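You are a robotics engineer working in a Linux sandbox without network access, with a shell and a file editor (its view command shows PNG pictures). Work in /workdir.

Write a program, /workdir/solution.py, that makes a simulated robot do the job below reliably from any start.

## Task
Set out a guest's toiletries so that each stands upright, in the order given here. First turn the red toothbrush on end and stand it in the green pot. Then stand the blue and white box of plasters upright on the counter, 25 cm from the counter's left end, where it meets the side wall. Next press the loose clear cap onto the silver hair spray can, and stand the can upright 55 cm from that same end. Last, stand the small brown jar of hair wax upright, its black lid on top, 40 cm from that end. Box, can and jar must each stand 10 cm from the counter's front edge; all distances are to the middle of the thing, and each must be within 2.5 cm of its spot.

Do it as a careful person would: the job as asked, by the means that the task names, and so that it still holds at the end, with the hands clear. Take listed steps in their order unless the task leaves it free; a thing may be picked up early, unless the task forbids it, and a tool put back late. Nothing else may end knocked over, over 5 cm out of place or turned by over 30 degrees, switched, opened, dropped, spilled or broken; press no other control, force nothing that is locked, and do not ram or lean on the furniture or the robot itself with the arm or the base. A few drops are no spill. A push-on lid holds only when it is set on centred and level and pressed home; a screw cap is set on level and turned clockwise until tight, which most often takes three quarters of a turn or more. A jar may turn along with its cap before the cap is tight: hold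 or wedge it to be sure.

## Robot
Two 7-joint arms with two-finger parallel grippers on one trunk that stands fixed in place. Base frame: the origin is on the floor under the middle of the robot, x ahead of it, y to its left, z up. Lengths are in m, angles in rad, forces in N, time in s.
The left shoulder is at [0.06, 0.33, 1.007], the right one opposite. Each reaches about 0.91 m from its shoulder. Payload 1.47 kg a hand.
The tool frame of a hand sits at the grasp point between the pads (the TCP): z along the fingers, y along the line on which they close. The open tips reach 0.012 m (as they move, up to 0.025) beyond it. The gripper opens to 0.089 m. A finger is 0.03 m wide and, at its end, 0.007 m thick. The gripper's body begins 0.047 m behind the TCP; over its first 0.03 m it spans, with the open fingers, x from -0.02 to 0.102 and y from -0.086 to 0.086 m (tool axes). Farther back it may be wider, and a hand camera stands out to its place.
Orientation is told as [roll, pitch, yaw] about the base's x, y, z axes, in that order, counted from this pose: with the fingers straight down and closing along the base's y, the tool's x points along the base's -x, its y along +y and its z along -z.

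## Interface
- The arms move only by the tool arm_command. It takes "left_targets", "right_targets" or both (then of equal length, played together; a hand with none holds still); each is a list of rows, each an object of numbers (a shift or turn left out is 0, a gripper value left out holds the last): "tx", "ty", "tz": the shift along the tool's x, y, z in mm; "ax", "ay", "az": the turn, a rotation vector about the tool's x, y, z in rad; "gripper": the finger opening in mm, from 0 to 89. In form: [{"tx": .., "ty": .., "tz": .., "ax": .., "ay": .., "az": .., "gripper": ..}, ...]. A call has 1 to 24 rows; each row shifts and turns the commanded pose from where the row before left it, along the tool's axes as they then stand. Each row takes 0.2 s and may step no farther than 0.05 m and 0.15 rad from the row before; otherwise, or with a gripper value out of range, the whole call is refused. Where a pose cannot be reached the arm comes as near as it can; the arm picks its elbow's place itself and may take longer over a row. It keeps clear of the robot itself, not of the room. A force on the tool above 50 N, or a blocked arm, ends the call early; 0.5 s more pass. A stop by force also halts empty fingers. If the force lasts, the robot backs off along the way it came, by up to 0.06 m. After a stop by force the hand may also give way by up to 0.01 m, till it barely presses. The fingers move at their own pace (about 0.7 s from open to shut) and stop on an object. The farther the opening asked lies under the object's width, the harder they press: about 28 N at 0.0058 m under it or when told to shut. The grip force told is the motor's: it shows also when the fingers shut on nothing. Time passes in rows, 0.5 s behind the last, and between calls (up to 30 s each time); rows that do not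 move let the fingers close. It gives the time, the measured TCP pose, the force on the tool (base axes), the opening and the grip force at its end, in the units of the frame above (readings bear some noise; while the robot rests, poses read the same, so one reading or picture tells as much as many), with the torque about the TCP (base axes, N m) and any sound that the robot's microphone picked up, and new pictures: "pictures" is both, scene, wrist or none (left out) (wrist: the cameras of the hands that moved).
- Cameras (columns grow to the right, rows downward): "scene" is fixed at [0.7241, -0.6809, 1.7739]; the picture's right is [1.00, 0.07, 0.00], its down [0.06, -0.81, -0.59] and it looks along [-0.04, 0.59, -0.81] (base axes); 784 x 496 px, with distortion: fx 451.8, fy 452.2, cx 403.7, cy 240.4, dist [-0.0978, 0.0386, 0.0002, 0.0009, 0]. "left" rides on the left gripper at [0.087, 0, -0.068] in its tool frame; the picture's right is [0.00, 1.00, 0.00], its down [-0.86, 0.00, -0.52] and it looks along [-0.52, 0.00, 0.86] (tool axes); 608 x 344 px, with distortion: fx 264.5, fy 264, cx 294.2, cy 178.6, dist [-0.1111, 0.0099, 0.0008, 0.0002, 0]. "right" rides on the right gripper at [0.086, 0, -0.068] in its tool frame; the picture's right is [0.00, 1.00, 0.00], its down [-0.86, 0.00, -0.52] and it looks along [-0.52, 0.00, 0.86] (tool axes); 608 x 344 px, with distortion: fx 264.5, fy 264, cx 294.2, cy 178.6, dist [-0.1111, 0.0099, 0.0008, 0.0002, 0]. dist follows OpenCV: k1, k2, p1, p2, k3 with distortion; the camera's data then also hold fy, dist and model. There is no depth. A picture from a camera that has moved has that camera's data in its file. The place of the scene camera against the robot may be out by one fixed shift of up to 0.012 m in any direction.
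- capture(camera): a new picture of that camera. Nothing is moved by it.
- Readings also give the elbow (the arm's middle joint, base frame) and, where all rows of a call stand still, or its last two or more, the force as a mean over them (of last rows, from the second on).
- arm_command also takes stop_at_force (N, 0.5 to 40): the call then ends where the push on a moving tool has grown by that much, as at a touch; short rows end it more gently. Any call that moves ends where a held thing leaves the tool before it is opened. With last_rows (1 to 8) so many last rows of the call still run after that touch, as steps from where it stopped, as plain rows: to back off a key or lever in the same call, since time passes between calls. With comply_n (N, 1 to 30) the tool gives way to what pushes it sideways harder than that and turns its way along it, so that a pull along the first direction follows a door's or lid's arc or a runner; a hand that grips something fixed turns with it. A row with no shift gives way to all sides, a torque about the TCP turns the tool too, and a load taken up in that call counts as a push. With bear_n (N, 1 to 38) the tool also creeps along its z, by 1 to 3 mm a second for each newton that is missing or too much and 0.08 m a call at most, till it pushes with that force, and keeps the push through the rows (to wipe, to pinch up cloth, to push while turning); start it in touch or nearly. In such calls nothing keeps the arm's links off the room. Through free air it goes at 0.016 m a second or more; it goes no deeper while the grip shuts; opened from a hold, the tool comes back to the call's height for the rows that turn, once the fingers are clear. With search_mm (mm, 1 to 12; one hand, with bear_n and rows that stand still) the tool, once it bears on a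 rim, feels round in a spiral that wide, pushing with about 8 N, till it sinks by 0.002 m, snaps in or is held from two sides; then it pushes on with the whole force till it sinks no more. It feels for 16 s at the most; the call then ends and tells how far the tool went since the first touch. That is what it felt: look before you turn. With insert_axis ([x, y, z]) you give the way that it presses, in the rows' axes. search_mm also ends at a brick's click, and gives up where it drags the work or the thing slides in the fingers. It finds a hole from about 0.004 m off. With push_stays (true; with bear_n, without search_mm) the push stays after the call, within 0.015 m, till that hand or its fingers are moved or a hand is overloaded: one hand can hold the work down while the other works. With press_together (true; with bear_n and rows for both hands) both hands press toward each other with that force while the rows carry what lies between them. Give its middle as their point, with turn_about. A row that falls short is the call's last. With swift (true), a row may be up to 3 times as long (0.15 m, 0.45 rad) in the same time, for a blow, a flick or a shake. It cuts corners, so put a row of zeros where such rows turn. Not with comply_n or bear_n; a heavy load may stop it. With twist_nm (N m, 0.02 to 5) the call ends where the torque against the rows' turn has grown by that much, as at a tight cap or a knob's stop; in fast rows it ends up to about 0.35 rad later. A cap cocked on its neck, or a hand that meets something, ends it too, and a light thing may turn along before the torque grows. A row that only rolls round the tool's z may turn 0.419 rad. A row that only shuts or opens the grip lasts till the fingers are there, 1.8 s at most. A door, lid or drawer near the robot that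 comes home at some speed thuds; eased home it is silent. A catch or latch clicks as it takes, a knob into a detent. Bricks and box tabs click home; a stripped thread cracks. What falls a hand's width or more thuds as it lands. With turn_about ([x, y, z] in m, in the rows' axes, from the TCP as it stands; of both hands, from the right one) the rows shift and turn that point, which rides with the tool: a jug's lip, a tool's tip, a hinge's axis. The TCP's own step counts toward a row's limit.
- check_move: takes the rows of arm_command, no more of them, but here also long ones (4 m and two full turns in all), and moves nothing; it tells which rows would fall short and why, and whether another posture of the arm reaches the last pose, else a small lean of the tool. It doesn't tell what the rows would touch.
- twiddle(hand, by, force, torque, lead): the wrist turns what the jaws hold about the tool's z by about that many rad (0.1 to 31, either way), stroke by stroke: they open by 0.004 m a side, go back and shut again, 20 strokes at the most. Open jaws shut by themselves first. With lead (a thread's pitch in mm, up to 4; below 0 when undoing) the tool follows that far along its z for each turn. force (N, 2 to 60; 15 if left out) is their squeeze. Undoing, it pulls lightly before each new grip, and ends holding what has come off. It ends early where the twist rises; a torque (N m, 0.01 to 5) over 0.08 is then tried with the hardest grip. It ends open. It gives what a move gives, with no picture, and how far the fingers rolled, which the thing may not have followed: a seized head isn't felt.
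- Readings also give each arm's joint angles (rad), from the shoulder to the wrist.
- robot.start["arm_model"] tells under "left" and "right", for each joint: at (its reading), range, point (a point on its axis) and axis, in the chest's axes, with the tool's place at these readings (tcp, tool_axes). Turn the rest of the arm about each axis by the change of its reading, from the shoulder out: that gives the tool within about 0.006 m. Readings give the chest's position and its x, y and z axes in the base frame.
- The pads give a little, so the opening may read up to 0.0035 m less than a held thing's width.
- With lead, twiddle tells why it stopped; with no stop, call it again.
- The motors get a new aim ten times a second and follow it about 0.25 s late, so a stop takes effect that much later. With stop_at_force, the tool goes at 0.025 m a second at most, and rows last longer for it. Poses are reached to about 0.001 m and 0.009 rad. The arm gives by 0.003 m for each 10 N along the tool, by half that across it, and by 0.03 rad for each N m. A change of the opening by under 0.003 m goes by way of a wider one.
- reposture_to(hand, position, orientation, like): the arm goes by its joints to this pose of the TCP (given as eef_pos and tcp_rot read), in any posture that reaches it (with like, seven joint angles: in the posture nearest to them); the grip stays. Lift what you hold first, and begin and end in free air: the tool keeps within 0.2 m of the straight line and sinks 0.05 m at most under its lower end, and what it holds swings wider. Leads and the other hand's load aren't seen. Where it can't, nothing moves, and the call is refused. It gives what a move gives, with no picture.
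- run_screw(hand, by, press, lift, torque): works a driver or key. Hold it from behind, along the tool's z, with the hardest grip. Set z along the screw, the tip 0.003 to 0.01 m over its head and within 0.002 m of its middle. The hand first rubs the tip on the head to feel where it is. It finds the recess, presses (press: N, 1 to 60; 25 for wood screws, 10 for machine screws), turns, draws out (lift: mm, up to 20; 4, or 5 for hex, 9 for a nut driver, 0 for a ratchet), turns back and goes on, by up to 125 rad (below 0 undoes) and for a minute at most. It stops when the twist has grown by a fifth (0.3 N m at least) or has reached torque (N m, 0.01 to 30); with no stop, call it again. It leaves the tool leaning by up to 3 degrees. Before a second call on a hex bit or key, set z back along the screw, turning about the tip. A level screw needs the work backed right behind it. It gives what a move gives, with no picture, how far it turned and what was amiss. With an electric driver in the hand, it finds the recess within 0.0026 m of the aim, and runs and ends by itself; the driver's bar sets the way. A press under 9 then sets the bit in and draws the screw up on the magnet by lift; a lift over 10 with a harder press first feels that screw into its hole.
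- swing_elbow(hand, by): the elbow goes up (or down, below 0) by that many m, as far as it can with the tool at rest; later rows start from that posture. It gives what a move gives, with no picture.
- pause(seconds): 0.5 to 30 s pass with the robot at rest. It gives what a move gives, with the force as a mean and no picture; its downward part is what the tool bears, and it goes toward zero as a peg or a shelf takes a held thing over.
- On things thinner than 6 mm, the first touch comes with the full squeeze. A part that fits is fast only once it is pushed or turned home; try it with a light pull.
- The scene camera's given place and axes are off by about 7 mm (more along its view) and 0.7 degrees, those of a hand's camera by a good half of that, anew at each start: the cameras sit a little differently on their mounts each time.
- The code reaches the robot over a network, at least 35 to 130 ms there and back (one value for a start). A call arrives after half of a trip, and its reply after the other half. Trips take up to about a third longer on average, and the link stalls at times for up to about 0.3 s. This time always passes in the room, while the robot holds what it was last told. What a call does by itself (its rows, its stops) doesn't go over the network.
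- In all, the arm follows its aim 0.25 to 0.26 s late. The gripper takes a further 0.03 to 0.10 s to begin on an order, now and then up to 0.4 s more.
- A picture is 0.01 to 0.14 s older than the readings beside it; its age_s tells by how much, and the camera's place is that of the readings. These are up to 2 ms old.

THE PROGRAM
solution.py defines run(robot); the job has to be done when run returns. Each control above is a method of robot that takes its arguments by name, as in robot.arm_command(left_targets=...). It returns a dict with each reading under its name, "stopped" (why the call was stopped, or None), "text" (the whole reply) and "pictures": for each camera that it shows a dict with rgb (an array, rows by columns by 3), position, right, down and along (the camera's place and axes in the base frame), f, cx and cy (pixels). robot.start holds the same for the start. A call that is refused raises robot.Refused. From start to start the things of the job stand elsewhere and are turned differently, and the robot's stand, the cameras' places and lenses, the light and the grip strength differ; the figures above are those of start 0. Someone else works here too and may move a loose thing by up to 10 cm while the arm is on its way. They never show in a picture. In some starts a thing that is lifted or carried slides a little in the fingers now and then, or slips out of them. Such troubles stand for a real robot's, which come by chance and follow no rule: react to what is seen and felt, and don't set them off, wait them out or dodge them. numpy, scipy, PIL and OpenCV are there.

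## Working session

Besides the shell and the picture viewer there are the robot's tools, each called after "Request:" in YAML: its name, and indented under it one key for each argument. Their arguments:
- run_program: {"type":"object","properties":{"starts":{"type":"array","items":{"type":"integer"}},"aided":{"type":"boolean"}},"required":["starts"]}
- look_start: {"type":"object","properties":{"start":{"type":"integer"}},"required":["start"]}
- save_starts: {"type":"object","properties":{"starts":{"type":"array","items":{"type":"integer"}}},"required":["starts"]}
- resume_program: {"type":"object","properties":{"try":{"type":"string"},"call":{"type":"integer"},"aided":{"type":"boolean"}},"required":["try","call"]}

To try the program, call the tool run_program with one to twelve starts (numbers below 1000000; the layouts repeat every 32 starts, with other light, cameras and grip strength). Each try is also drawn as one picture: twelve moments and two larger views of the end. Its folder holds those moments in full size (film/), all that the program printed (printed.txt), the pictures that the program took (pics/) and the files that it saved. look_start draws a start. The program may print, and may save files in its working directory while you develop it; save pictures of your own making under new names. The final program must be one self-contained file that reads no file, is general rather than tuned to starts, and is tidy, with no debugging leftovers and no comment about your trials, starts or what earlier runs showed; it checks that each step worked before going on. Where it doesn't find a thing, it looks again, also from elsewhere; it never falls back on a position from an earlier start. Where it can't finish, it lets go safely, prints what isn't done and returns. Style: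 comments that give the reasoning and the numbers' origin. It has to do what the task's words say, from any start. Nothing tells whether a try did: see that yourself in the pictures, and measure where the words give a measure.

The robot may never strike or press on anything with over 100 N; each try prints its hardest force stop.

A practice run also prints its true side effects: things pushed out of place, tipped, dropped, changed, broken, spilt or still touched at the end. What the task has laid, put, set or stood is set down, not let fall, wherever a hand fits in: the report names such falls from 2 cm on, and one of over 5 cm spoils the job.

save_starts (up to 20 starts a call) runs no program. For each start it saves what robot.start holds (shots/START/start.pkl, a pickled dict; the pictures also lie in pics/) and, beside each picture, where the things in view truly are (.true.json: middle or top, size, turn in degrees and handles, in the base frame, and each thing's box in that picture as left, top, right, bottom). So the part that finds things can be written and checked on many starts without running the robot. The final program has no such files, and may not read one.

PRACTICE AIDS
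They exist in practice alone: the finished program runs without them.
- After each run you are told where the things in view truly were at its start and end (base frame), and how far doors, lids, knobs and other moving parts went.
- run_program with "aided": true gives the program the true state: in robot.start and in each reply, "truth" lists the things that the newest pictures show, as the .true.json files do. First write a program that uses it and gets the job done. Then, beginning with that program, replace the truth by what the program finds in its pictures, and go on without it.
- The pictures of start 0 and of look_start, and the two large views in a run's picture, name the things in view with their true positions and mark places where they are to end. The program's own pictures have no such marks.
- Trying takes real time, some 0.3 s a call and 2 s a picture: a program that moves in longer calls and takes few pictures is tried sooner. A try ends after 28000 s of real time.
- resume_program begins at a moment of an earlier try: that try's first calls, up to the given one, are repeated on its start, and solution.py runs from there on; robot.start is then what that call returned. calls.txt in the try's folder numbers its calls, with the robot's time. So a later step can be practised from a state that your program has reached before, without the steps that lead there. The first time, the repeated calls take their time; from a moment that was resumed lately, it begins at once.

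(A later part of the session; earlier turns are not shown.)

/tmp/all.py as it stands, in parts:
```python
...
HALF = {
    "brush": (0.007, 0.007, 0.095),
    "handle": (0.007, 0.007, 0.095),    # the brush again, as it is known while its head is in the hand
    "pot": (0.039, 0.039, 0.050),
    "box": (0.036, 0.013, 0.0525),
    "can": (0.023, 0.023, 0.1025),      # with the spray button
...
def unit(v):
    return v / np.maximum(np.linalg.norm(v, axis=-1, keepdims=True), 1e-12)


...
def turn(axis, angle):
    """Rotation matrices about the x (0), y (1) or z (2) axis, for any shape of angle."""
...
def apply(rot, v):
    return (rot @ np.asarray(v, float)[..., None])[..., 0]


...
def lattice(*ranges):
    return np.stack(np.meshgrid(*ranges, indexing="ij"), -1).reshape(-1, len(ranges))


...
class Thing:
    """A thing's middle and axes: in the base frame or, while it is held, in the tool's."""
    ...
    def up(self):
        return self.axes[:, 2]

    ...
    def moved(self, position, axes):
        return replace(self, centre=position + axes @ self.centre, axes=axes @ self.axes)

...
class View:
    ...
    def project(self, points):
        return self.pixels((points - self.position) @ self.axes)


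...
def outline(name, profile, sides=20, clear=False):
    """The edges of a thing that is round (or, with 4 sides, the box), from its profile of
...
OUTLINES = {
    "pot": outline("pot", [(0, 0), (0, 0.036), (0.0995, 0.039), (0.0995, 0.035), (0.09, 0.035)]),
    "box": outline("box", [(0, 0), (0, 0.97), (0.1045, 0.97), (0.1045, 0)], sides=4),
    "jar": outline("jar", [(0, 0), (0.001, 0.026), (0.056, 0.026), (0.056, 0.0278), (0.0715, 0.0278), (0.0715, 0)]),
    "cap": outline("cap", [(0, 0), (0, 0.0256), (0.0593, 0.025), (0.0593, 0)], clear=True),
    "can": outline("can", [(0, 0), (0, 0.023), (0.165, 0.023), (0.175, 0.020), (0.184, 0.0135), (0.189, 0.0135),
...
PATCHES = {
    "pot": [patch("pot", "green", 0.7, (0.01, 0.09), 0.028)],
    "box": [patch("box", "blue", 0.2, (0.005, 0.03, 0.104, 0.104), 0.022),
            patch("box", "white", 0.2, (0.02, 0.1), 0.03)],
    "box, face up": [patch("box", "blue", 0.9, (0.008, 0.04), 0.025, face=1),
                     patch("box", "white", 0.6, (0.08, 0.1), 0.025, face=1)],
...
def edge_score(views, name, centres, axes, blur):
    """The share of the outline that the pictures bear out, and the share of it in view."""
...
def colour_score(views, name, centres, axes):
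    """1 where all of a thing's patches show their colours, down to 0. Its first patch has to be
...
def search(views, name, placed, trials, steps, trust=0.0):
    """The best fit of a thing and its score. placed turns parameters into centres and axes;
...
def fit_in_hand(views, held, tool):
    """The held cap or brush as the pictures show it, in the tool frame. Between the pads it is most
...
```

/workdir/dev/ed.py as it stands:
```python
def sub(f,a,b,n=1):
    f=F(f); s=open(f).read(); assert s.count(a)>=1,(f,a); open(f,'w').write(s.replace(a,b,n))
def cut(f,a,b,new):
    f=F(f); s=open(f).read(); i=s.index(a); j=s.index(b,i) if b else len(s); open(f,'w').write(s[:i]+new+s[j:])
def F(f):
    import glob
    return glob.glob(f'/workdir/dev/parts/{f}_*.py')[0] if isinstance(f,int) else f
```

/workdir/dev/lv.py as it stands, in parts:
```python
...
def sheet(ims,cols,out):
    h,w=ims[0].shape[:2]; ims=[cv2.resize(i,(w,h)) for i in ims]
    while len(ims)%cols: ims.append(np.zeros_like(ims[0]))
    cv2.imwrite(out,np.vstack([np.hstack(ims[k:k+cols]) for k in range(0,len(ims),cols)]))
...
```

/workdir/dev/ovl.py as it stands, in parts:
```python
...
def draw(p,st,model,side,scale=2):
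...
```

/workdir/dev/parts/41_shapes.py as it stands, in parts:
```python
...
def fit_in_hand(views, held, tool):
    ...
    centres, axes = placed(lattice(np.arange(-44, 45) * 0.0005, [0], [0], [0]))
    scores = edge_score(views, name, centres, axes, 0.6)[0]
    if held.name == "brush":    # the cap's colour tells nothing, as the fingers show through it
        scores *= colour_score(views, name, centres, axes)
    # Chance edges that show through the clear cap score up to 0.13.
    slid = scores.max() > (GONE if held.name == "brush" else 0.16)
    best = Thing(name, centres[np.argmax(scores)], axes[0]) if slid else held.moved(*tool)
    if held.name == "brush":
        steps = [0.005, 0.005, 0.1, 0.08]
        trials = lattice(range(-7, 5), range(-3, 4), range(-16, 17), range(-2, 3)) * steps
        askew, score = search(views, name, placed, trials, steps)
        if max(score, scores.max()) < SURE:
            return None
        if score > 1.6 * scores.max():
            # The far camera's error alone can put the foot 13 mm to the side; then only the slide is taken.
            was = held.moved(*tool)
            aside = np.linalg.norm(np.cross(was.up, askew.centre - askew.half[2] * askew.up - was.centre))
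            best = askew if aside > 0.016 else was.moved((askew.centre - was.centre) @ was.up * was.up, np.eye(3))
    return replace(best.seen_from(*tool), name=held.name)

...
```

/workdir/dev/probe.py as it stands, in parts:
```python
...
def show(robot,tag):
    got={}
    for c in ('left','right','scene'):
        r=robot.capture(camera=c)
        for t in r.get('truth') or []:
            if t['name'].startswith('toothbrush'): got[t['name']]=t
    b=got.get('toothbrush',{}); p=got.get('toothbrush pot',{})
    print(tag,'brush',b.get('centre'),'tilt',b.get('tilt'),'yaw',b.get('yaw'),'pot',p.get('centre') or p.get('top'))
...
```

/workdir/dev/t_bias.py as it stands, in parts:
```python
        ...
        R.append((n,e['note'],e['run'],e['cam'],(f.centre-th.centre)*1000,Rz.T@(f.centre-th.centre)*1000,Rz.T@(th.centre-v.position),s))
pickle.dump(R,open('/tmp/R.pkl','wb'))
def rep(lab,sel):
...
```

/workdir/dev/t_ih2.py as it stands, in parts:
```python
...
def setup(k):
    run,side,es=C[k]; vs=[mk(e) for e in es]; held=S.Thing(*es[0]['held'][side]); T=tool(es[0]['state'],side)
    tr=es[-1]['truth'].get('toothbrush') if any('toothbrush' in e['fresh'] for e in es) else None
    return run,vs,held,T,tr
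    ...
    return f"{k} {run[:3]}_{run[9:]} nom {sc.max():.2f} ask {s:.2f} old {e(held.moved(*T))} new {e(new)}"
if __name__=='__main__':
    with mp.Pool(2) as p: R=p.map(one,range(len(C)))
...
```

```bash
cd /workdir/dev; cat > t_ih4.py <<'E'
from t_ih2 import *
from dataclasses import replace
ims=[]
for k in map(int,sys.argv[1:]):
    run,vs,held,T,tr=setup(k); new=S.fit_in_hand(vs,held,T)
    for v in vs:
        im=show(v); im[v.shown<.5]=im[v.shown<.5]*.8+[40,0,0]
        draw(v,replace(held.moved(*T),name='handle'),im,col=(0,255,0))
        if new: draw(v,replace(new.moved(*T),name='handle'),im,col=(0,255,255))
        cv2.putText(im,str(k),(10,20),0,.6,(0,255,255),2); ims.append(im)
sheet(ims,2,'m1.png')
E
python t_ih4.py 57 104 123 131
```

```text
(no output)
```

View /workdir/dev/m1.png

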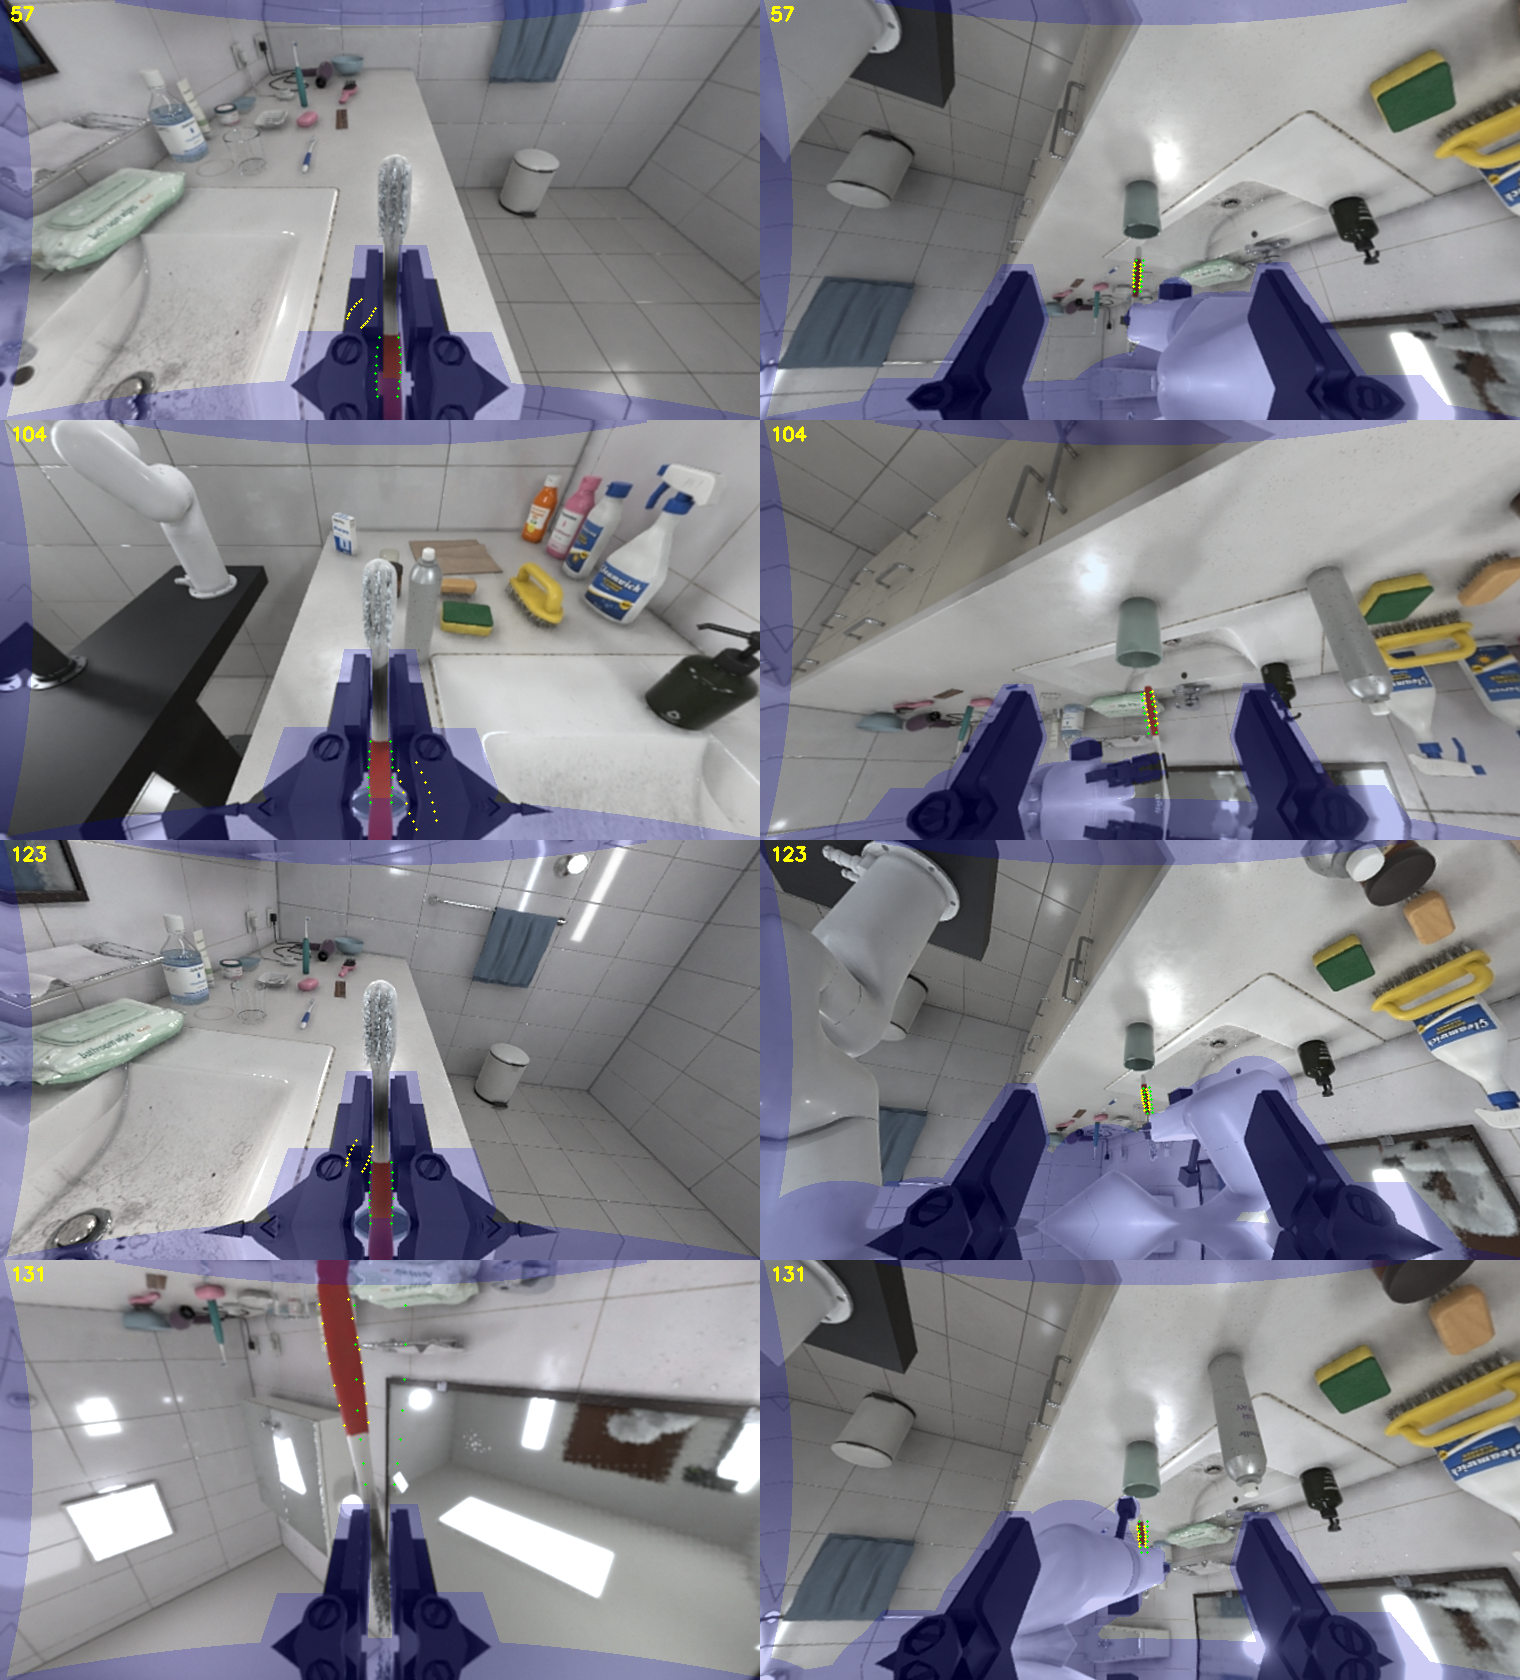

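```bash
cd /workdir/dev; sed -n 1,41p parts/40_view.py; sed -n 56,150p parts/40_view.py; sed -n 21,35p parts/10_geometry.py
```

```text
# ---------------------------------------------------------------------------
# Pictures: edges and colours, and each camera's true place on its hand
# ---------------------------------------------------------------------------

CANVAS = (760, 420)     # holds a hand camera's picture once its distortion is taken out
EDGE_FLOOR = 10.0       # an edge counts half where its slope, squared, is so many times the grain's


def blurred(image, sigma):
    return cv2.GaussianBlur(image, (0, 0), sigma)


def edge_field(level, tints):
    """Per pixel, the direction of the edge there as (cos, sin) of twice its normal's angle.
    The length is near 1 on the ridge of any edge well above the grain, faint or strong, so
    the clear cap counts as much as the black lid. Soft shadows are filtered out."""
    # Tints are grainier than the level of brightness and get more blur.
    sharp = np.dstack([blurred(level, 1.0) - blurred(level, 3.5), blurred(tints, 1.6) - blurred(tints, 6.0)])
    gx, gy = cv2.Sobel(sharp, -1, 1, 0), cv2.Sobel(sharp, -1, 0, 1)
    grain = np.median(np.hypot(gx[90:-130:3, 150:-150:3], gy[90:-130:3, 150:-150:3]), axis=(0, 1)) + 1e-4
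    gx, gy = gx / grain, gy / grain
    xx, yy, xy = (blurred(cv2.transform(product_, np.ones((1, 3))), 0.7) for product_ in (gx * gx, gy * gy, gx * gy))
    return np.dstack([xx - yy, 2 * xy]) / (cv2.dilate(xx + yy, np.ones((9, 9))) + EDGE_FLOOR)[..., None]


def sample(image, pixels):
    """Values of an image at pixels (..., 2), interpolated; zero outside."""
    flat = np.clip(pixels, -9, 9999).astype(np.float32).reshape(-1, 2)
    rows = np.zeros((len(flat) // 1024 + 1, 1024, 2), np.float32)     # remap takes only so many columns
    rows.reshape(-1, 2)[:len(flat)] = flat
    values = cv2.remap(image, rows, None, cv2.INTER_LINEAR)
    return values.reshape((-1,) + image.shape[2:])[:len(flat)].reshape(pixels.shape[:-1] + image.shape[2:])


def edge_support(field, begin, end):
    """How well the field's edges run along short pieces of line given in pixels (1 at best)."""
    dx, dy = np.moveaxis(end - begin, -1, 0)
    values = sample(field, (begin + end) / 2)
    return (values[..., 0] * (dy * dy - dx * dx) - values[..., 1] * 2 * dx * dy) / (dx * dx + dy * dy + 1e-9)


class View:
    """A hand camera's picture, undistorted, with the camera's place and the hand's."""

    def __init__(self, picture, tool, gap, mount=None):
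        self.tool, self.gap, self.focal = tool, gap, float(picture["f"])
        self.position, self.axes = picture["position"], np.array([picture[k] for k in ("right", "down", "along")]).T
        if mount is not None:
            self.position, self.axes = self.remounted(mount)
        lens = np.array([[picture["f"], 0, picture["cx"]], [0, picture["fy"], picture["cy"]], [0, 0, 1]])
        ideal = np.array([[self.focal, 0, CANVAS[0] / 2], [0, self.focal, CANVAS[1] / 2], [0, 0, 1]])
        u, v = cv2.initUndistortRectifyMap(lens, np.array(picture["dist"]), None, ideal, CANVAS, cv2.CV_32FC1)
        height, width = picture["rgb"].shape[:2]
        inside = (u > 2) & (u < width - 3) & (v > 2) & (v < height - 3)
        rgb = cv2.remap(picture["rgb"].astype(np.float32), u, v, cv2.INTER_CUBIC, borderMode=cv2.BORDER_REFLECT)
        # The counter is the largest pale surface in view: its colour is taken as grey of level 1.
        pixels = rgb[inside][::7]
        pale = pixels[pixels.sum(1) > np.percentile(pixels.sum(1), 45)]
        self.rgb = np.maximum(rgb, 0) / np.median(pale, axis=0)
        red, green, blue = np.moveaxis(self.rgb, -1, 0)
        self.level = (red + green + blue) / 3
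        tints = np.dstack([red - green, (red + green) / 2 - blue])
        self.edges = edge_field(self.level, tints) * inside[..., None]
        level = blurred(self.level, 1.0)[..., None]
        self.colours = np.dstack([level, blurred(tints, 1.0) / (level + 0.05)])
        self.shown = inside.astype(np.float32)
        for side in (-1, 1):
            # Each finger hides a block, and its knuckle a wider one behind it.
            for thickness, front, back in ((0.010, 0.001, 0.045), (0.024, 0.042, 0.060)):
                corners = lattice((-0.016, 0.016), side * (gap / 2 + np.array([0, thickness])),
                                  tip_reach(gap) - np.array([front, back]))
                hull = cv2.convexHull(self.project(tool[0] + corners @ tool[1].T).astype(np.int32))
                cv2.fillConvexPoly(self.shown, hull, 0)
        self.shown = cv2.erode(self.shown, np.ones((5, 5)))
        self.made = {}

    def hide(self, centres, radii):
        """Leave out what these balls cover."""
        depths = (centres - self.position) @ self.axes[:, 2]
        for pixel, radius, depth in zip(self.project(centres), radii, depths):
            if depth > 0.05:
                cv2.circle(self.shown, tuple(pixel.astype(int).tolist()), int(radius / depth * self.focal), 0, -1)

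    def field(self, blur):
        if blur not in self.made:
            self.made[blur] = blurred(self.edges, blur)
        return self.made[blur]

    def colour(self, name):
        """Per pixel: whether it shows the colour, and whether it shows the room at all."""
        if name not in self.made:
            hits = np.any([cv2.inRange(self.colours, *span) for span in COLOURS[name]], axis=0).astype(np.float32)
            if name == "blue":
                hits = cv2.dilate(hits, np.ones((7, 7)))     # much of the blue is thin print
            self.made[name] = np.dstack([hits * self.shown, self.shown])
        return self.made[name]

    def remounted(self, mounts):
        """The camera's position and axes for mounts (..., 4): its place in the tool frame and
        a turn about the line of sight to the TCP."""
        position, axes = self.tool
        spin = Rotation.from_rotvec(mounts[..., 3:] * unit(position - self.position)).as_matrix()
        return position + mounts[..., :3] @ axes.T, spin @ self.axes

    def pixels(self, local):
        """Pixels of points (..., 3) in the camera's frame; those behind it land outside the picture."""
        return local[..., :2] / np.maximum(local[..., 2:], 1e-4) * self.focal + np.float32(CANVAS) / 2

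    def project(self, points):
        return self.pixels((points - self.position) @ self.axes)


def calibrated(view):
    """The camera's mount, from the outline of the open fingers against a pale ground.
    The given place is off by some 4 mm, which is too much for setting on the cap."""
    inner, pieces = view.gap / 2, []
    # The outline's straight edges in the tool frame, measured in the hand cameras' pictures:
    # the finger's back in two steps, its end, the pad's end and the pad's far edge.
    for begin, end in (((0.016, inner + 0.0070, 0.010), (0.016, inner + 0.0070, -0.005)),
                       ((0.016, inner + 0.0081, -0.010), (0.016, inner + 0.0081, -0.026)),
                       ((0.016, inner + 0.002, 0.0091), (0.016, inner + 0.006, 0.0091)),
                       ((0.013, inner, 0.0097), (-0.010, inner, 0.0097)),
                       ((-0.0135, inner, 0.008), (-0.0135, inner, -0.015))):
        for side in (-1, 1):
            pieces.append(np.linspace(begin, end, 9) * [1, side, 1])
    points = view.tool[0] + np.concatenate(pieces) @ view.tool[1].T
    # Only edges with a black side count.
    field = view.edges * (cv2.erode(view.level, np.ones((7, 7))) < 0.3)[..., None]

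    def score(mounts, field):
        positions, axes = view.remounted(mounts)
        pixels = view.pixels((points - positions[:, None]) @ axes).reshape(len(mounts), len(pieces), -1, 2)
        return edge_support(field, pixels[:, :, :-1], pixels[:, :, 1:]).mean((1, 2))

    given = (view.position - view.tool[0]) @ view.tool[1]
    mounts = lattice(*(x + np.arange(-0.0135, 0.014, 0.0015) for x in given), [0.0])
# Half sizes along each thing's own axes; its z points up when it stands as it should.
HALF = {
    "brush": (0.007, 0.007, 0.095),
    "handle": (0.007, 0.007, 0.095),    # the brush again, as it is known while its head is in the hand
    "pot": (0.039, 0.039, 0.050),
    "box": (0.036, 0.013, 0.0525),
    "can": (0.023, 0.023, 0.1025),      # with the spray button
    "capped can": (0.026, 0.026, 0.1055),
    "cap": (0.026, 0.026, 0.030),
    "jar": (0.028, 0.028, 0.036),       # with the lid
}
POT_FLOOR = 0.006     # thickness of the pot's bottom
CAP_SEAT = 0.151      # height of the cap's rim over the can's foot once it is home
```

```bash
cd /workdir/dev; cat > t_ih5.py <<'E'
from t_ih2 import *
ims=[]
for k in range(0,132,4):
    run,vs,held,T,tr=setup(k); v=vs[0]; im=show(v); c=int(v.project(T[0][None])[0,0]); im=im[:,c-50:c+50].copy()
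    cv2.putText(im,str(k),(3,14),0,.45,(0,255,255),1); ims.append(im)
sheet(ims,17,'m1.png')
E
python t_ih5.py
```

```text
(no output)
```

View /workdir/dev/m1.png

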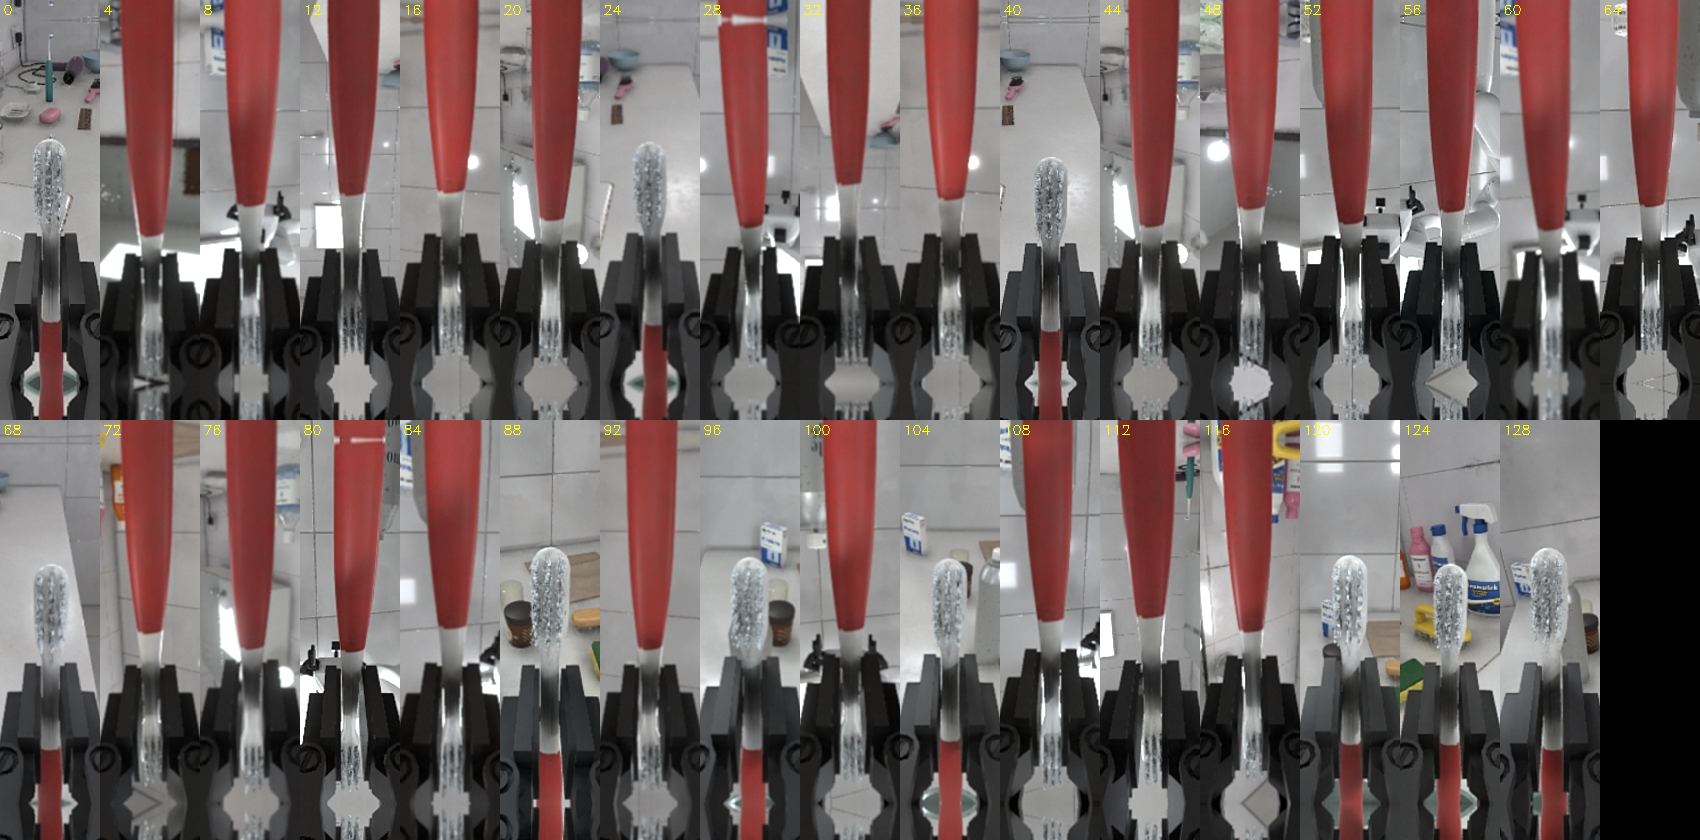

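```bash
cd /workdir/dev; cat > t_ih6.py <<'E'
from t_ih2 import *
from scipy.spatial.transform import Rotation
S.HALF['whole']=S.HALF['brush']
S.OUTLINES['whole']=S.outline('whole',[(0.027,0.0068),(0.055,0.0076),(0.075,0.0067),(0.093,0.0052),(0.115,0.0036),(0.148,0.003),(0.16,0.0055),(0.17,0.006),(0.184,0.0055),(0.189,0.003)],sides=12)
S.PATCHES['whole']=S.PATCHES['handle']
def fits(vs,held,T):
    across=S.unit(np.cross(held.up,[0,1,0])); pinched=held.centre-held.centre@held.up*held.up
    def placed(trials):
        spin=S.turn(1,trials[:,2])@Rotation.from_rotvec(trials[:,3:]*across).as_matrix()
        c=pinched+S.apply(spin,held.centre-pinched+trials[:,:1]*held.up)+trials[:,1:2]*across
        return T[0]+c@T[1].T,T[1]@spin@held.axes
    c,a=placed(S.lattice(np.arange(-44,45)*.0005,[0],[0],[0]))
    sc=lambda v:S.edge_score(v,'whole',c,a,.6)[0]*S.colour_score(v,'whole',c,a)
    steps=[.005,.005,.1,.08]; tr=S.lattice(range(-7,5),range(-3,4),range(-16,17),range(-2,3))*steps
    return sc(vs[:1]),sc(vs),c,a,S.search(vs[:1],'whole',placed,tr,steps),S.search(vs,'whole',placed,tr,steps)
def one(k):
    run,vs,held,T,tr=setup(k); o,b,c,a,(f1,s1),(f2,s2)=fits(vs,held,T); was=held.moved(*T)
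    e=lambda p:np.round(1e3*(p-tr['centre'])).astype(int).tolist() if tr else []
    foot=lambda t:int(1e3*np.linalg.norm(np.cross(was.up,t.centre-.095*t.up-was.centre)))
    return dict(k=k,head=int(held.up[0]>0),own=round(o.max(),2),both=round(b.max(),2),s1=round(s1,2),s2=round(s2,2),a1=foot(f1),a2=foot(f2),old=e(was.centre),eo=e(c[o.argmax()]),eb=e(c[b.argmax()]),e2=e(f2.centre))
if __name__=='__main__':
    with mp.Pool(2) as p: R=p.map(one,range(len(C)))
    pickle.dump(R,open('/tmp/R.pkl','wb'))
    for h in (0,1):
        Q=[r for r in R if r['head']==h and r['k']!=131]; print('head',h,len(Q))
        for key in('own','both','s1','s2','a1','a2'): print(' ',key,np.round(np.percentile([r[key] for r in Q],[0,5,50,95,100]),2))
        print('  ratio',np.round(np.percentile([r['s2']/r['both'] for r in Q],[50,95,100]),2),np.round(np.percentile([r['s1']/r['own'] for r in Q],[50,95,100]),2))
        for key in('old','eo','eb','e2'): print(' ',key,np.round(np.percentile([np.linalg.norm(r[key]) for r in Q if r[key]],[50,95,100]),1))
    for r in R:
        if r['a2']>14 or r['own']<.27: print(' '.join(f'{a}={b}' for a,b in r.items()))
E
OMP_NUM_THREADS=1 python t_ih6.py
```

```text
head 0 80
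  own [0.19 0.29 0.37 0.45 0.48]
  both [0.21 0.33 0.43 0.53 0.57]
  s1 [0.36 0.38 0.44 0.49 0.51]
  s2 [0.39 0.42 0.5  0.59 0.64]
  a1 [  0.   0.   6.  68. 152.]
  a2 [ 0.    0.    2.   13.05 21.  ]
  ratio [1.15 1.44 2.24] [1.18 1.47 2.26]
  old [2.4 7.  8.1]
  eo [ 3.6  7.2 16. ]
  eb [2.8 6.  8.5]
  e2 [ 4.9 13.1 14.4]
head 1 51
  own [0.13 0.16 0.21 0.29 0.33]
  both [0.14 0.27 0.36 0.44 0.51]
  s1 [0.18 0.2  0.27 0.34 0.37]
  s2 [0.34 0.36 0.41 0.5  0.54]
  a1 [ 0.   0.5  9.  22.5 91. ]
  a2 [ 0.  1.  4. 44. 67.]
  ratio [1.16 1.53 3.  ] [1.25 1.51 1.57]
  old [2.2 3.3 3.7]
  eo [ 2.6 12.1 14.6]
  eb [2.8 6.  6.1]
  e2 [ 5.5 24.5 44.1]
k=0 head=1 own=0.13 both=0.36 s1=0.18 s2=0.44 a1=8 a2=13 old=[0, -1, 1] eo=[-1, 1, -12] eb=[-1, 0, -4] e2=[0, -2, -8]
k=3 head=1 own=0.2 both=0.28 s1=0.23 s2=0.36 a1=10 a2=40 old=[1, 2, 1] eo=[1, 2, 4] eb=[0, 2, 0] e2=[16, -3, -24]
k=11 head=1 own=0.26 both=0.35 s1=0.34 s2=0.38 a1=2 a2=11 old=[1, 2, 0] eo=[1, 2, -1] eb=[1, 2, -1] e2=[0, 0, -6]
k=14 head=1 own=0.2 both=0.4 s1=0.27 s2=0.49 a1=6 a2=2 old=[1, 1, -3] eo=[1, 2, 0] eb=[1, 2, 0] e2=[1, 6, 1]
k=19 head=1 own=0.19 both=0.33 s1=0.24 s2=0.36 a1=4 a2=2 old=[1, 1, 2] eo=[0, 0, -4] eb=[1, 1, 3] e2=[2, 1, -5]
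k=20 head=0 own=0.26 both=0.41 s1=0.4 s2=0.59 a1=5 a2=10 old=[0, -1, 1] eo=[0, -2, 4] eb=[0, 0, -6] e2=[-5, 8, -4]
k=30 head=1 own=0.18 both=0.38 s1=0.23 s2=0.39 a1=7 a2=0 old=[1, 1, 1] eo=[1, 1, 3] eb=[1, 1, 1] e2=[1, 2, 1]
k=31 head=0 own=0.19 both=0.21 s1=0.43 s2=0.47 a1=48 a2=8 old=[0, -1, 1] eo=[0, 1, -16] eb=[0, -1, 0] e2=[0, -3, -5]
k=35 head=0 own=0.39 both=0.45 s1=0.46 s2=0.53 a1=6 a2=21 old=[0, 0, -7] eo=[-1, 2, 5] eb=[0, 1, -1] e2=[-2, 8, 8]
k=40 head=1 own=0.22 both=0.4 s1=0.24 s2=0.5 a1=2 a2=10 old=[0, -1, 1] eo=[0, 1, -10] eb=[0, -1, -3] e2=[0, -3, -9]
k=45 head=1 own=0.22 both=0.37 s1=0.31 s2=0.43 a1=7 a2=6 old=[] eo=[] eb=[] e2=[]
k=47 head=1 own=0.26 both=0.34 s1=0.31 s2=0.36 a1=0 a2=3 old=[] eo=[] eb=[] e2=[]
k=49 head=1 own=0.26 both=0.33 s1=0.28 s2=0.39 a1=8 a2=67 old=[] eo=[] eb=[] e2=[]
k=50 head=0 own=0.4 both=0.5 s1=0.49 s2=0.59 a1=7 a2=19 old=[] eo=[] eb=[] e2=[]
k=51 head=1 own=0.16 both=0.36 s1=0.23 s2=0.41 a1=91 a2=40 old=[] eo=[] eb=[] e2=[]
k=53 head=0 own=0.26 both=0.3 s1=0.38 s2=0.4 a1=59 a2=5 old=[] eo=[] eb=[] e2=[]
k=55 head=1 own=0.26 both=0.33 s1=0.31 s2=0.38 a1=15 a2=3 old=[] eo=[] eb=[] e2=[]
k=57 head=1 own=0.22 both=0.3 s1=0.27 s2=0.46 a1=0 a2=10 old=[-1, -2, -1] eo=[-1, -2, 3] eb=[-1, -2, 3] e2=[-1, -6, 3]
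k=58 head=1 own=0.18 both=0.3 s1=0.21 s2=0.36 a1=26 a2=4 old=[0, 2, 0] eo=[0, 1, -6] eb=[0, 2, 0] e2=[0, 1, -1]
k=60 head=0 own=0.33 both=0.36 s1=0.44 s2=0.51 a1=27 a2=18 old=[0, 0, -2] eo=[0, 0, -4] eb=[0, 0, -4] e2=[0, 2, 5]
k=67 head=1 own=0.19 both=0.43 s1=0.26 s2=0.47 a1=17 a2=4 old=[1, -2, 1] eo=[1, -2, 0] eb=[0, -1, -3] e2=[1, -3, -4]
k=68 head=1 own=0.16 both=0.43 s1=0.23 s2=0.47 a1=9 a2=29 old=[0, -2, 1] eo=[0, -2, 0] eb=[0, -2, -2] e2=[-1, -5, -12]
k=73 head=1 own=0.2 both=0.27 s1=0.23 s2=0.39 a1=4 a2=4 old=[-1, 1, 2] eo=[-1, 1, 2] eb=[0, 1, -5] e2=[-3, 1, -4]
k=75 head=1 own=0.17 both=0.32 s1=0.26 s2=0.4 a1=4 a2=4 old=[-1, -2, 2] eo=[0, -1, -1] eb=[0, -1, -1] e2=[-1, -3, -1]
k=77 head=1 own=0.26 both=0.36 s1=0.3 s2=0.41 a1=0 a2=6 old=[0, 2, -1] eo=[1, 2, 1] eb=[1, 2, 2] e2=[0, -1, -2]
k=81 head=1 own=0.14 both=0.37 s1=0.22 s2=0.39 a1=5 a2=3 old=[1, 1, 0] eo=[1, 1, -1] eb=[1, 1, -1] e2=[-1, -1, -1]
k=83 head=1 own=0.16 both=0.41 s1=0.24 s2=0.44 a1=7 a2=1 old=[1, 0, 1] eo=[2, 0, 3] eb=[2, 0, 2] e2=[2, 0, 3]
k=88 head=1 own=0.2 both=0.36 s1=0.3 s2=0.38 a1=27 a2=6 old=[1, 1, -1] eo=[1, 1, -2] eb=[1, 1, 0] e2=[1, -2, -7]
k=91 head=1 own=0.2 both=0.36 s1=0.24 s2=0.46 a1=2 a2=5 old=[0, 2, 0] eo=[0, 0, -12] eb=[0, 2, -2] e2=[-1, 3, -2]
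k=96 head=1 own=0.25 both=0.33 s1=0.35 s2=0.45 a1=9 a2=2 old=[-1, 2, 3] eo=[-1, 1, -1] eb=[-1, 1, -1] e2=[-1, -7, -7]
k=97 head=0 own=0.22 both=0.41 s1=0.44 s2=0.47 a1=39 a2=9 old=[0, 2, 2] eo=[0, 0, -9] eb=[0, 0, -6] e2=[2, -2, -5]
k=98 head=1 own=0.2 both=0.32 s1=0.23 s2=0.41 a1=12 a2=2 old=[0, 2, 2] eo=[0, 3, 3] eb=[0, 3, 3] e2=[0, 4, -8]
k=99 head=1 own=0.25 both=0.39 s1=0.31 s2=0.42 a1=9 a2=2 old=[0, 1, 0] eo=[0, 0, -6] eb=[0, 0, -6] e2=[-1, -5, -3]
k=102 head=1 own=0.22 both=0.34 s1=0.28 s2=0.41 a1=12 a2=5 old=[1, 3, -1] eo=[1, 3, -2] eb=[1, 2, -5] e2=[-1, -5, 0]
k=104 head=1 own=0.2 both=0.27 s1=0.27 s2=0.41 a1=14 a2=8 old=[0, 2, 2] eo=[0, 2, 1] eb=[0, 2, 1] e2=[0, 4, 0]
k=114 head=1 own=0.2 both=0.44 s1=0.25 s2=0.51 a1=9 a2=65 old=[0, 1, 1] eo=[0, 1, -2] eb=[0, 1, -2] e2=[-2, -37, -24]
k=117 head=1 own=0.21 both=0.47 s1=0.23 s2=0.5 a1=3 a2=48 old=[0, 1, 2] eo=[0, 1, 3] eb=[0, 1, 3] e2=[-5, -15, -23]
k=119 head=1 own=0.16 both=0.39 s1=0.25 s2=0.45 a1=16 a2=34 old=[0, 2, 1] eo=[-1, 4, -14] eb=[0, 2, -2] e2=[1, 0, -11]
k=120 head=1 own=0.16 both=0.44 s1=0.2 s2=0.44 a1=16 a2=1 old=[1, 2, 1] eo=[1, 2, -1] eb=[1, 2, -3] e2=[0, 2, 0]
k=121 head=1 own=0.24 both=0.41 s1=0.3 s2=0.49 a1=5 a2=6 old=[1, 1, -1] eo=[1, 1, -1] eb=[2, 1, 3] e2=[1, 5, 2]
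k=123 head=1 own=0.16 both=0.15 s1=0.2 s2=0.4 a1=15 a2=8 old=[0, -2, 2] eo=[0, -2, 0] eb=[0, -2, 0] e2=[0, -13, -2]
k=124 head=1 own=0.21 both=0.28 s1=0.25 s2=0.34 a1=10 a2=1 old=[1, 1, 1] eo=[0, 2, -11] eb=[1, 1, -1] e2=[2, 2, -3]
k=126 head=1 own=0.15 both=0.14 s1=0.18 s2=0.42 a1=17 a2=13 old=[1, -2, 1] eo=[0, -2, -1] eb=[0, -2, -1] e2=[-1, -11, -9]
k=127 head=1 own=0.21 both=0.29 s1=0.28 s2=0.37 a1=15 a2=4 old=[0, 1, 0] eo=[-1, 2, -14] eb=[1, 1, 3] e2=[0, 2, -4]
k=129 head=1 own=0.18 both=0.33 s1=0.25 s2=0.41 a1=10 a2=8 old=[1, -2, 2] eo=[1, -2, 3] eb=[1, -2, 2] e2=[-1, 1, 1]
k=130 head=1 own=0.18 both=0.44 s1=0.21 s2=0.46 a1=10 a2=1 old=[1, 1, 1] eo=[0, 1, 3] eb=[1, 1, 0] e2=[0, 2, -3]
k=131 head=0 own=0.0 both=0.02 s1=0.55 s2=0.68 a1=87 a2=84 old=[-11, 27, 17] eo=[-13, 29, -2] eb=[-11, 27, 19] e2=[-3, 4, -8]
```

```bash
cd /workdir/dev; python - <<'E'
from ed import *
sub(41,'''        steps = [0.005, 0.005, 0.1, 0.08]
        trials = lattice(range(-7, 5), range(-3, 4), range(-16, 17), range(-2, 3)) * steps
        askew, score = search(views, name, placed, trials, steps)
''','''        # A skew shows only if the handle points toward the hand's own camera, not behind the fingers.
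        steps = [0.005, 0.005, 0.1, 0.08 * (held.up[0] < 0)]
        trials = np.unique(lattice(range(-7, 5), range(-3, 4), range(-16, 17), range(-2, 3)) * steps, axis=0)
        askew, score = search(views, name, placed, trials, steps)
''')
E
cat > t_ih7.py <<'E'
from t_ih2 import *
def one(k):
    run,vs,held,T,tr=setup(k); was=held.moved(*T); out=dict(k=k,head=int(held.up[0]>0),P=[])
    foot=lambda t:t.centre-.095*t.up
    def res(new):
        if new is None: return None
        b=new.moved(*T); d=foot(b)-foot(was)
        return (round(1e3*np.hypot(*d[:2])),round(1e3*d[2]),round(float(S.colour_score(vs[:1],'handle',b.centre[None],b.axes[None])[0]),2))
    out['n']=res(S.fit_in_hand(vs,held,T))
    rng=np.random.default_rng(k); p=held.centre-held.centre@held.up*held.up
    for ang in (0.2,0.45,0.9):
        R=S.turn(1,-np.sign(held.up[0])*ang); sl=rng.uniform(0,.02)
        wrong=S.Thing('brush',p+R@(held.centre-p+sl*held.up),R@held.axes)
        out['P'].append(res(S.fit_in_hand(vs,wrong,T)))
    return out
if __name__=='__main__':
    with mp.Pool(2) as p: R=p.map(one,range(len(C)))
    print(R[131])
    for h in (0,1):
        Q=[r for r in R if r['head']==h and r['k']!=131]; print('head',h,len(Q))
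        for nm,X in [('n',[r['n'] for r in Q])]+[(a,[r['P'][i] for r in Q]) for i,a in enumerate((.2,.45,.9))]:
            A=np.array([x for x in X if x]); print(' ',nm,'none',len(X)-len(A),'foot',np.percentile(A[:,0],[50,90,100]),'>20:',(A[:,0]>20).sum(),'z',np.percentile(A[:,1],[0,50,100]),'red',np.percentile(A[:,2],[0,5,25,50]).round(2), 'bad red',A[A[:,0]>20,2])
E
OMP_NUM_THREADS=1 python t_ih7.py
```

```text
{'k': 131, 'head': 0, 'P': [(80, -4, 1.0), (86, 0, 1.0), (76, 2, 0.96)], 'n': (83, -5, 1.0)}
head 0 80
  n none 0 foot [0. 1. 2.] >20: 0 z [-6.  0. 10.] red [1. 1. 1. 1.] bad red []
  0.2 none 0 foot [ 2.5 11.  30. ] >20: 5 z [-6.  1. 21.] red [0.83 1.   1.   1.  ] bad red [1. 1. 1. 1. 1.]
  0.45 none 0 foot [ 2.  7. 11.] >20: 0 z [-9.  1. 17.] red [1. 1. 1. 1.] bad red []
  0.9 none 0 foot [ 2.  7. 24.] >20: 1 z [-6.  0.  9.] red [1. 1. 1. 1.] bad red [1.]
head 1 51
  n none 0 foot [1. 1. 2.] >20: 0 z [-10.  -3.   4.] red [0.95 0.96 1.   1.  ] bad red []
  0.2 none 0 foot [ 3. 14. 31.] >20: 5 z [-12.  -3.  10.] red [0.84 0.88 0.98 1.  ] bad red [1.   0.84 1.   1.   1.  ]
  0.45 none 0 foot [ 3. 10. 62.] >20: 3 z [-11.  -2.  23.] red [0.29 0.72 0.97 1.  ] bad red [0.58 0.31 0.29]
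  0.9 none 0 foot [ 4. 11. 35.] >20: 2 z [-11.  -4.   8.] red [0.58 0.95 0.98 1.  ] bad red [0.58 0.77]
```

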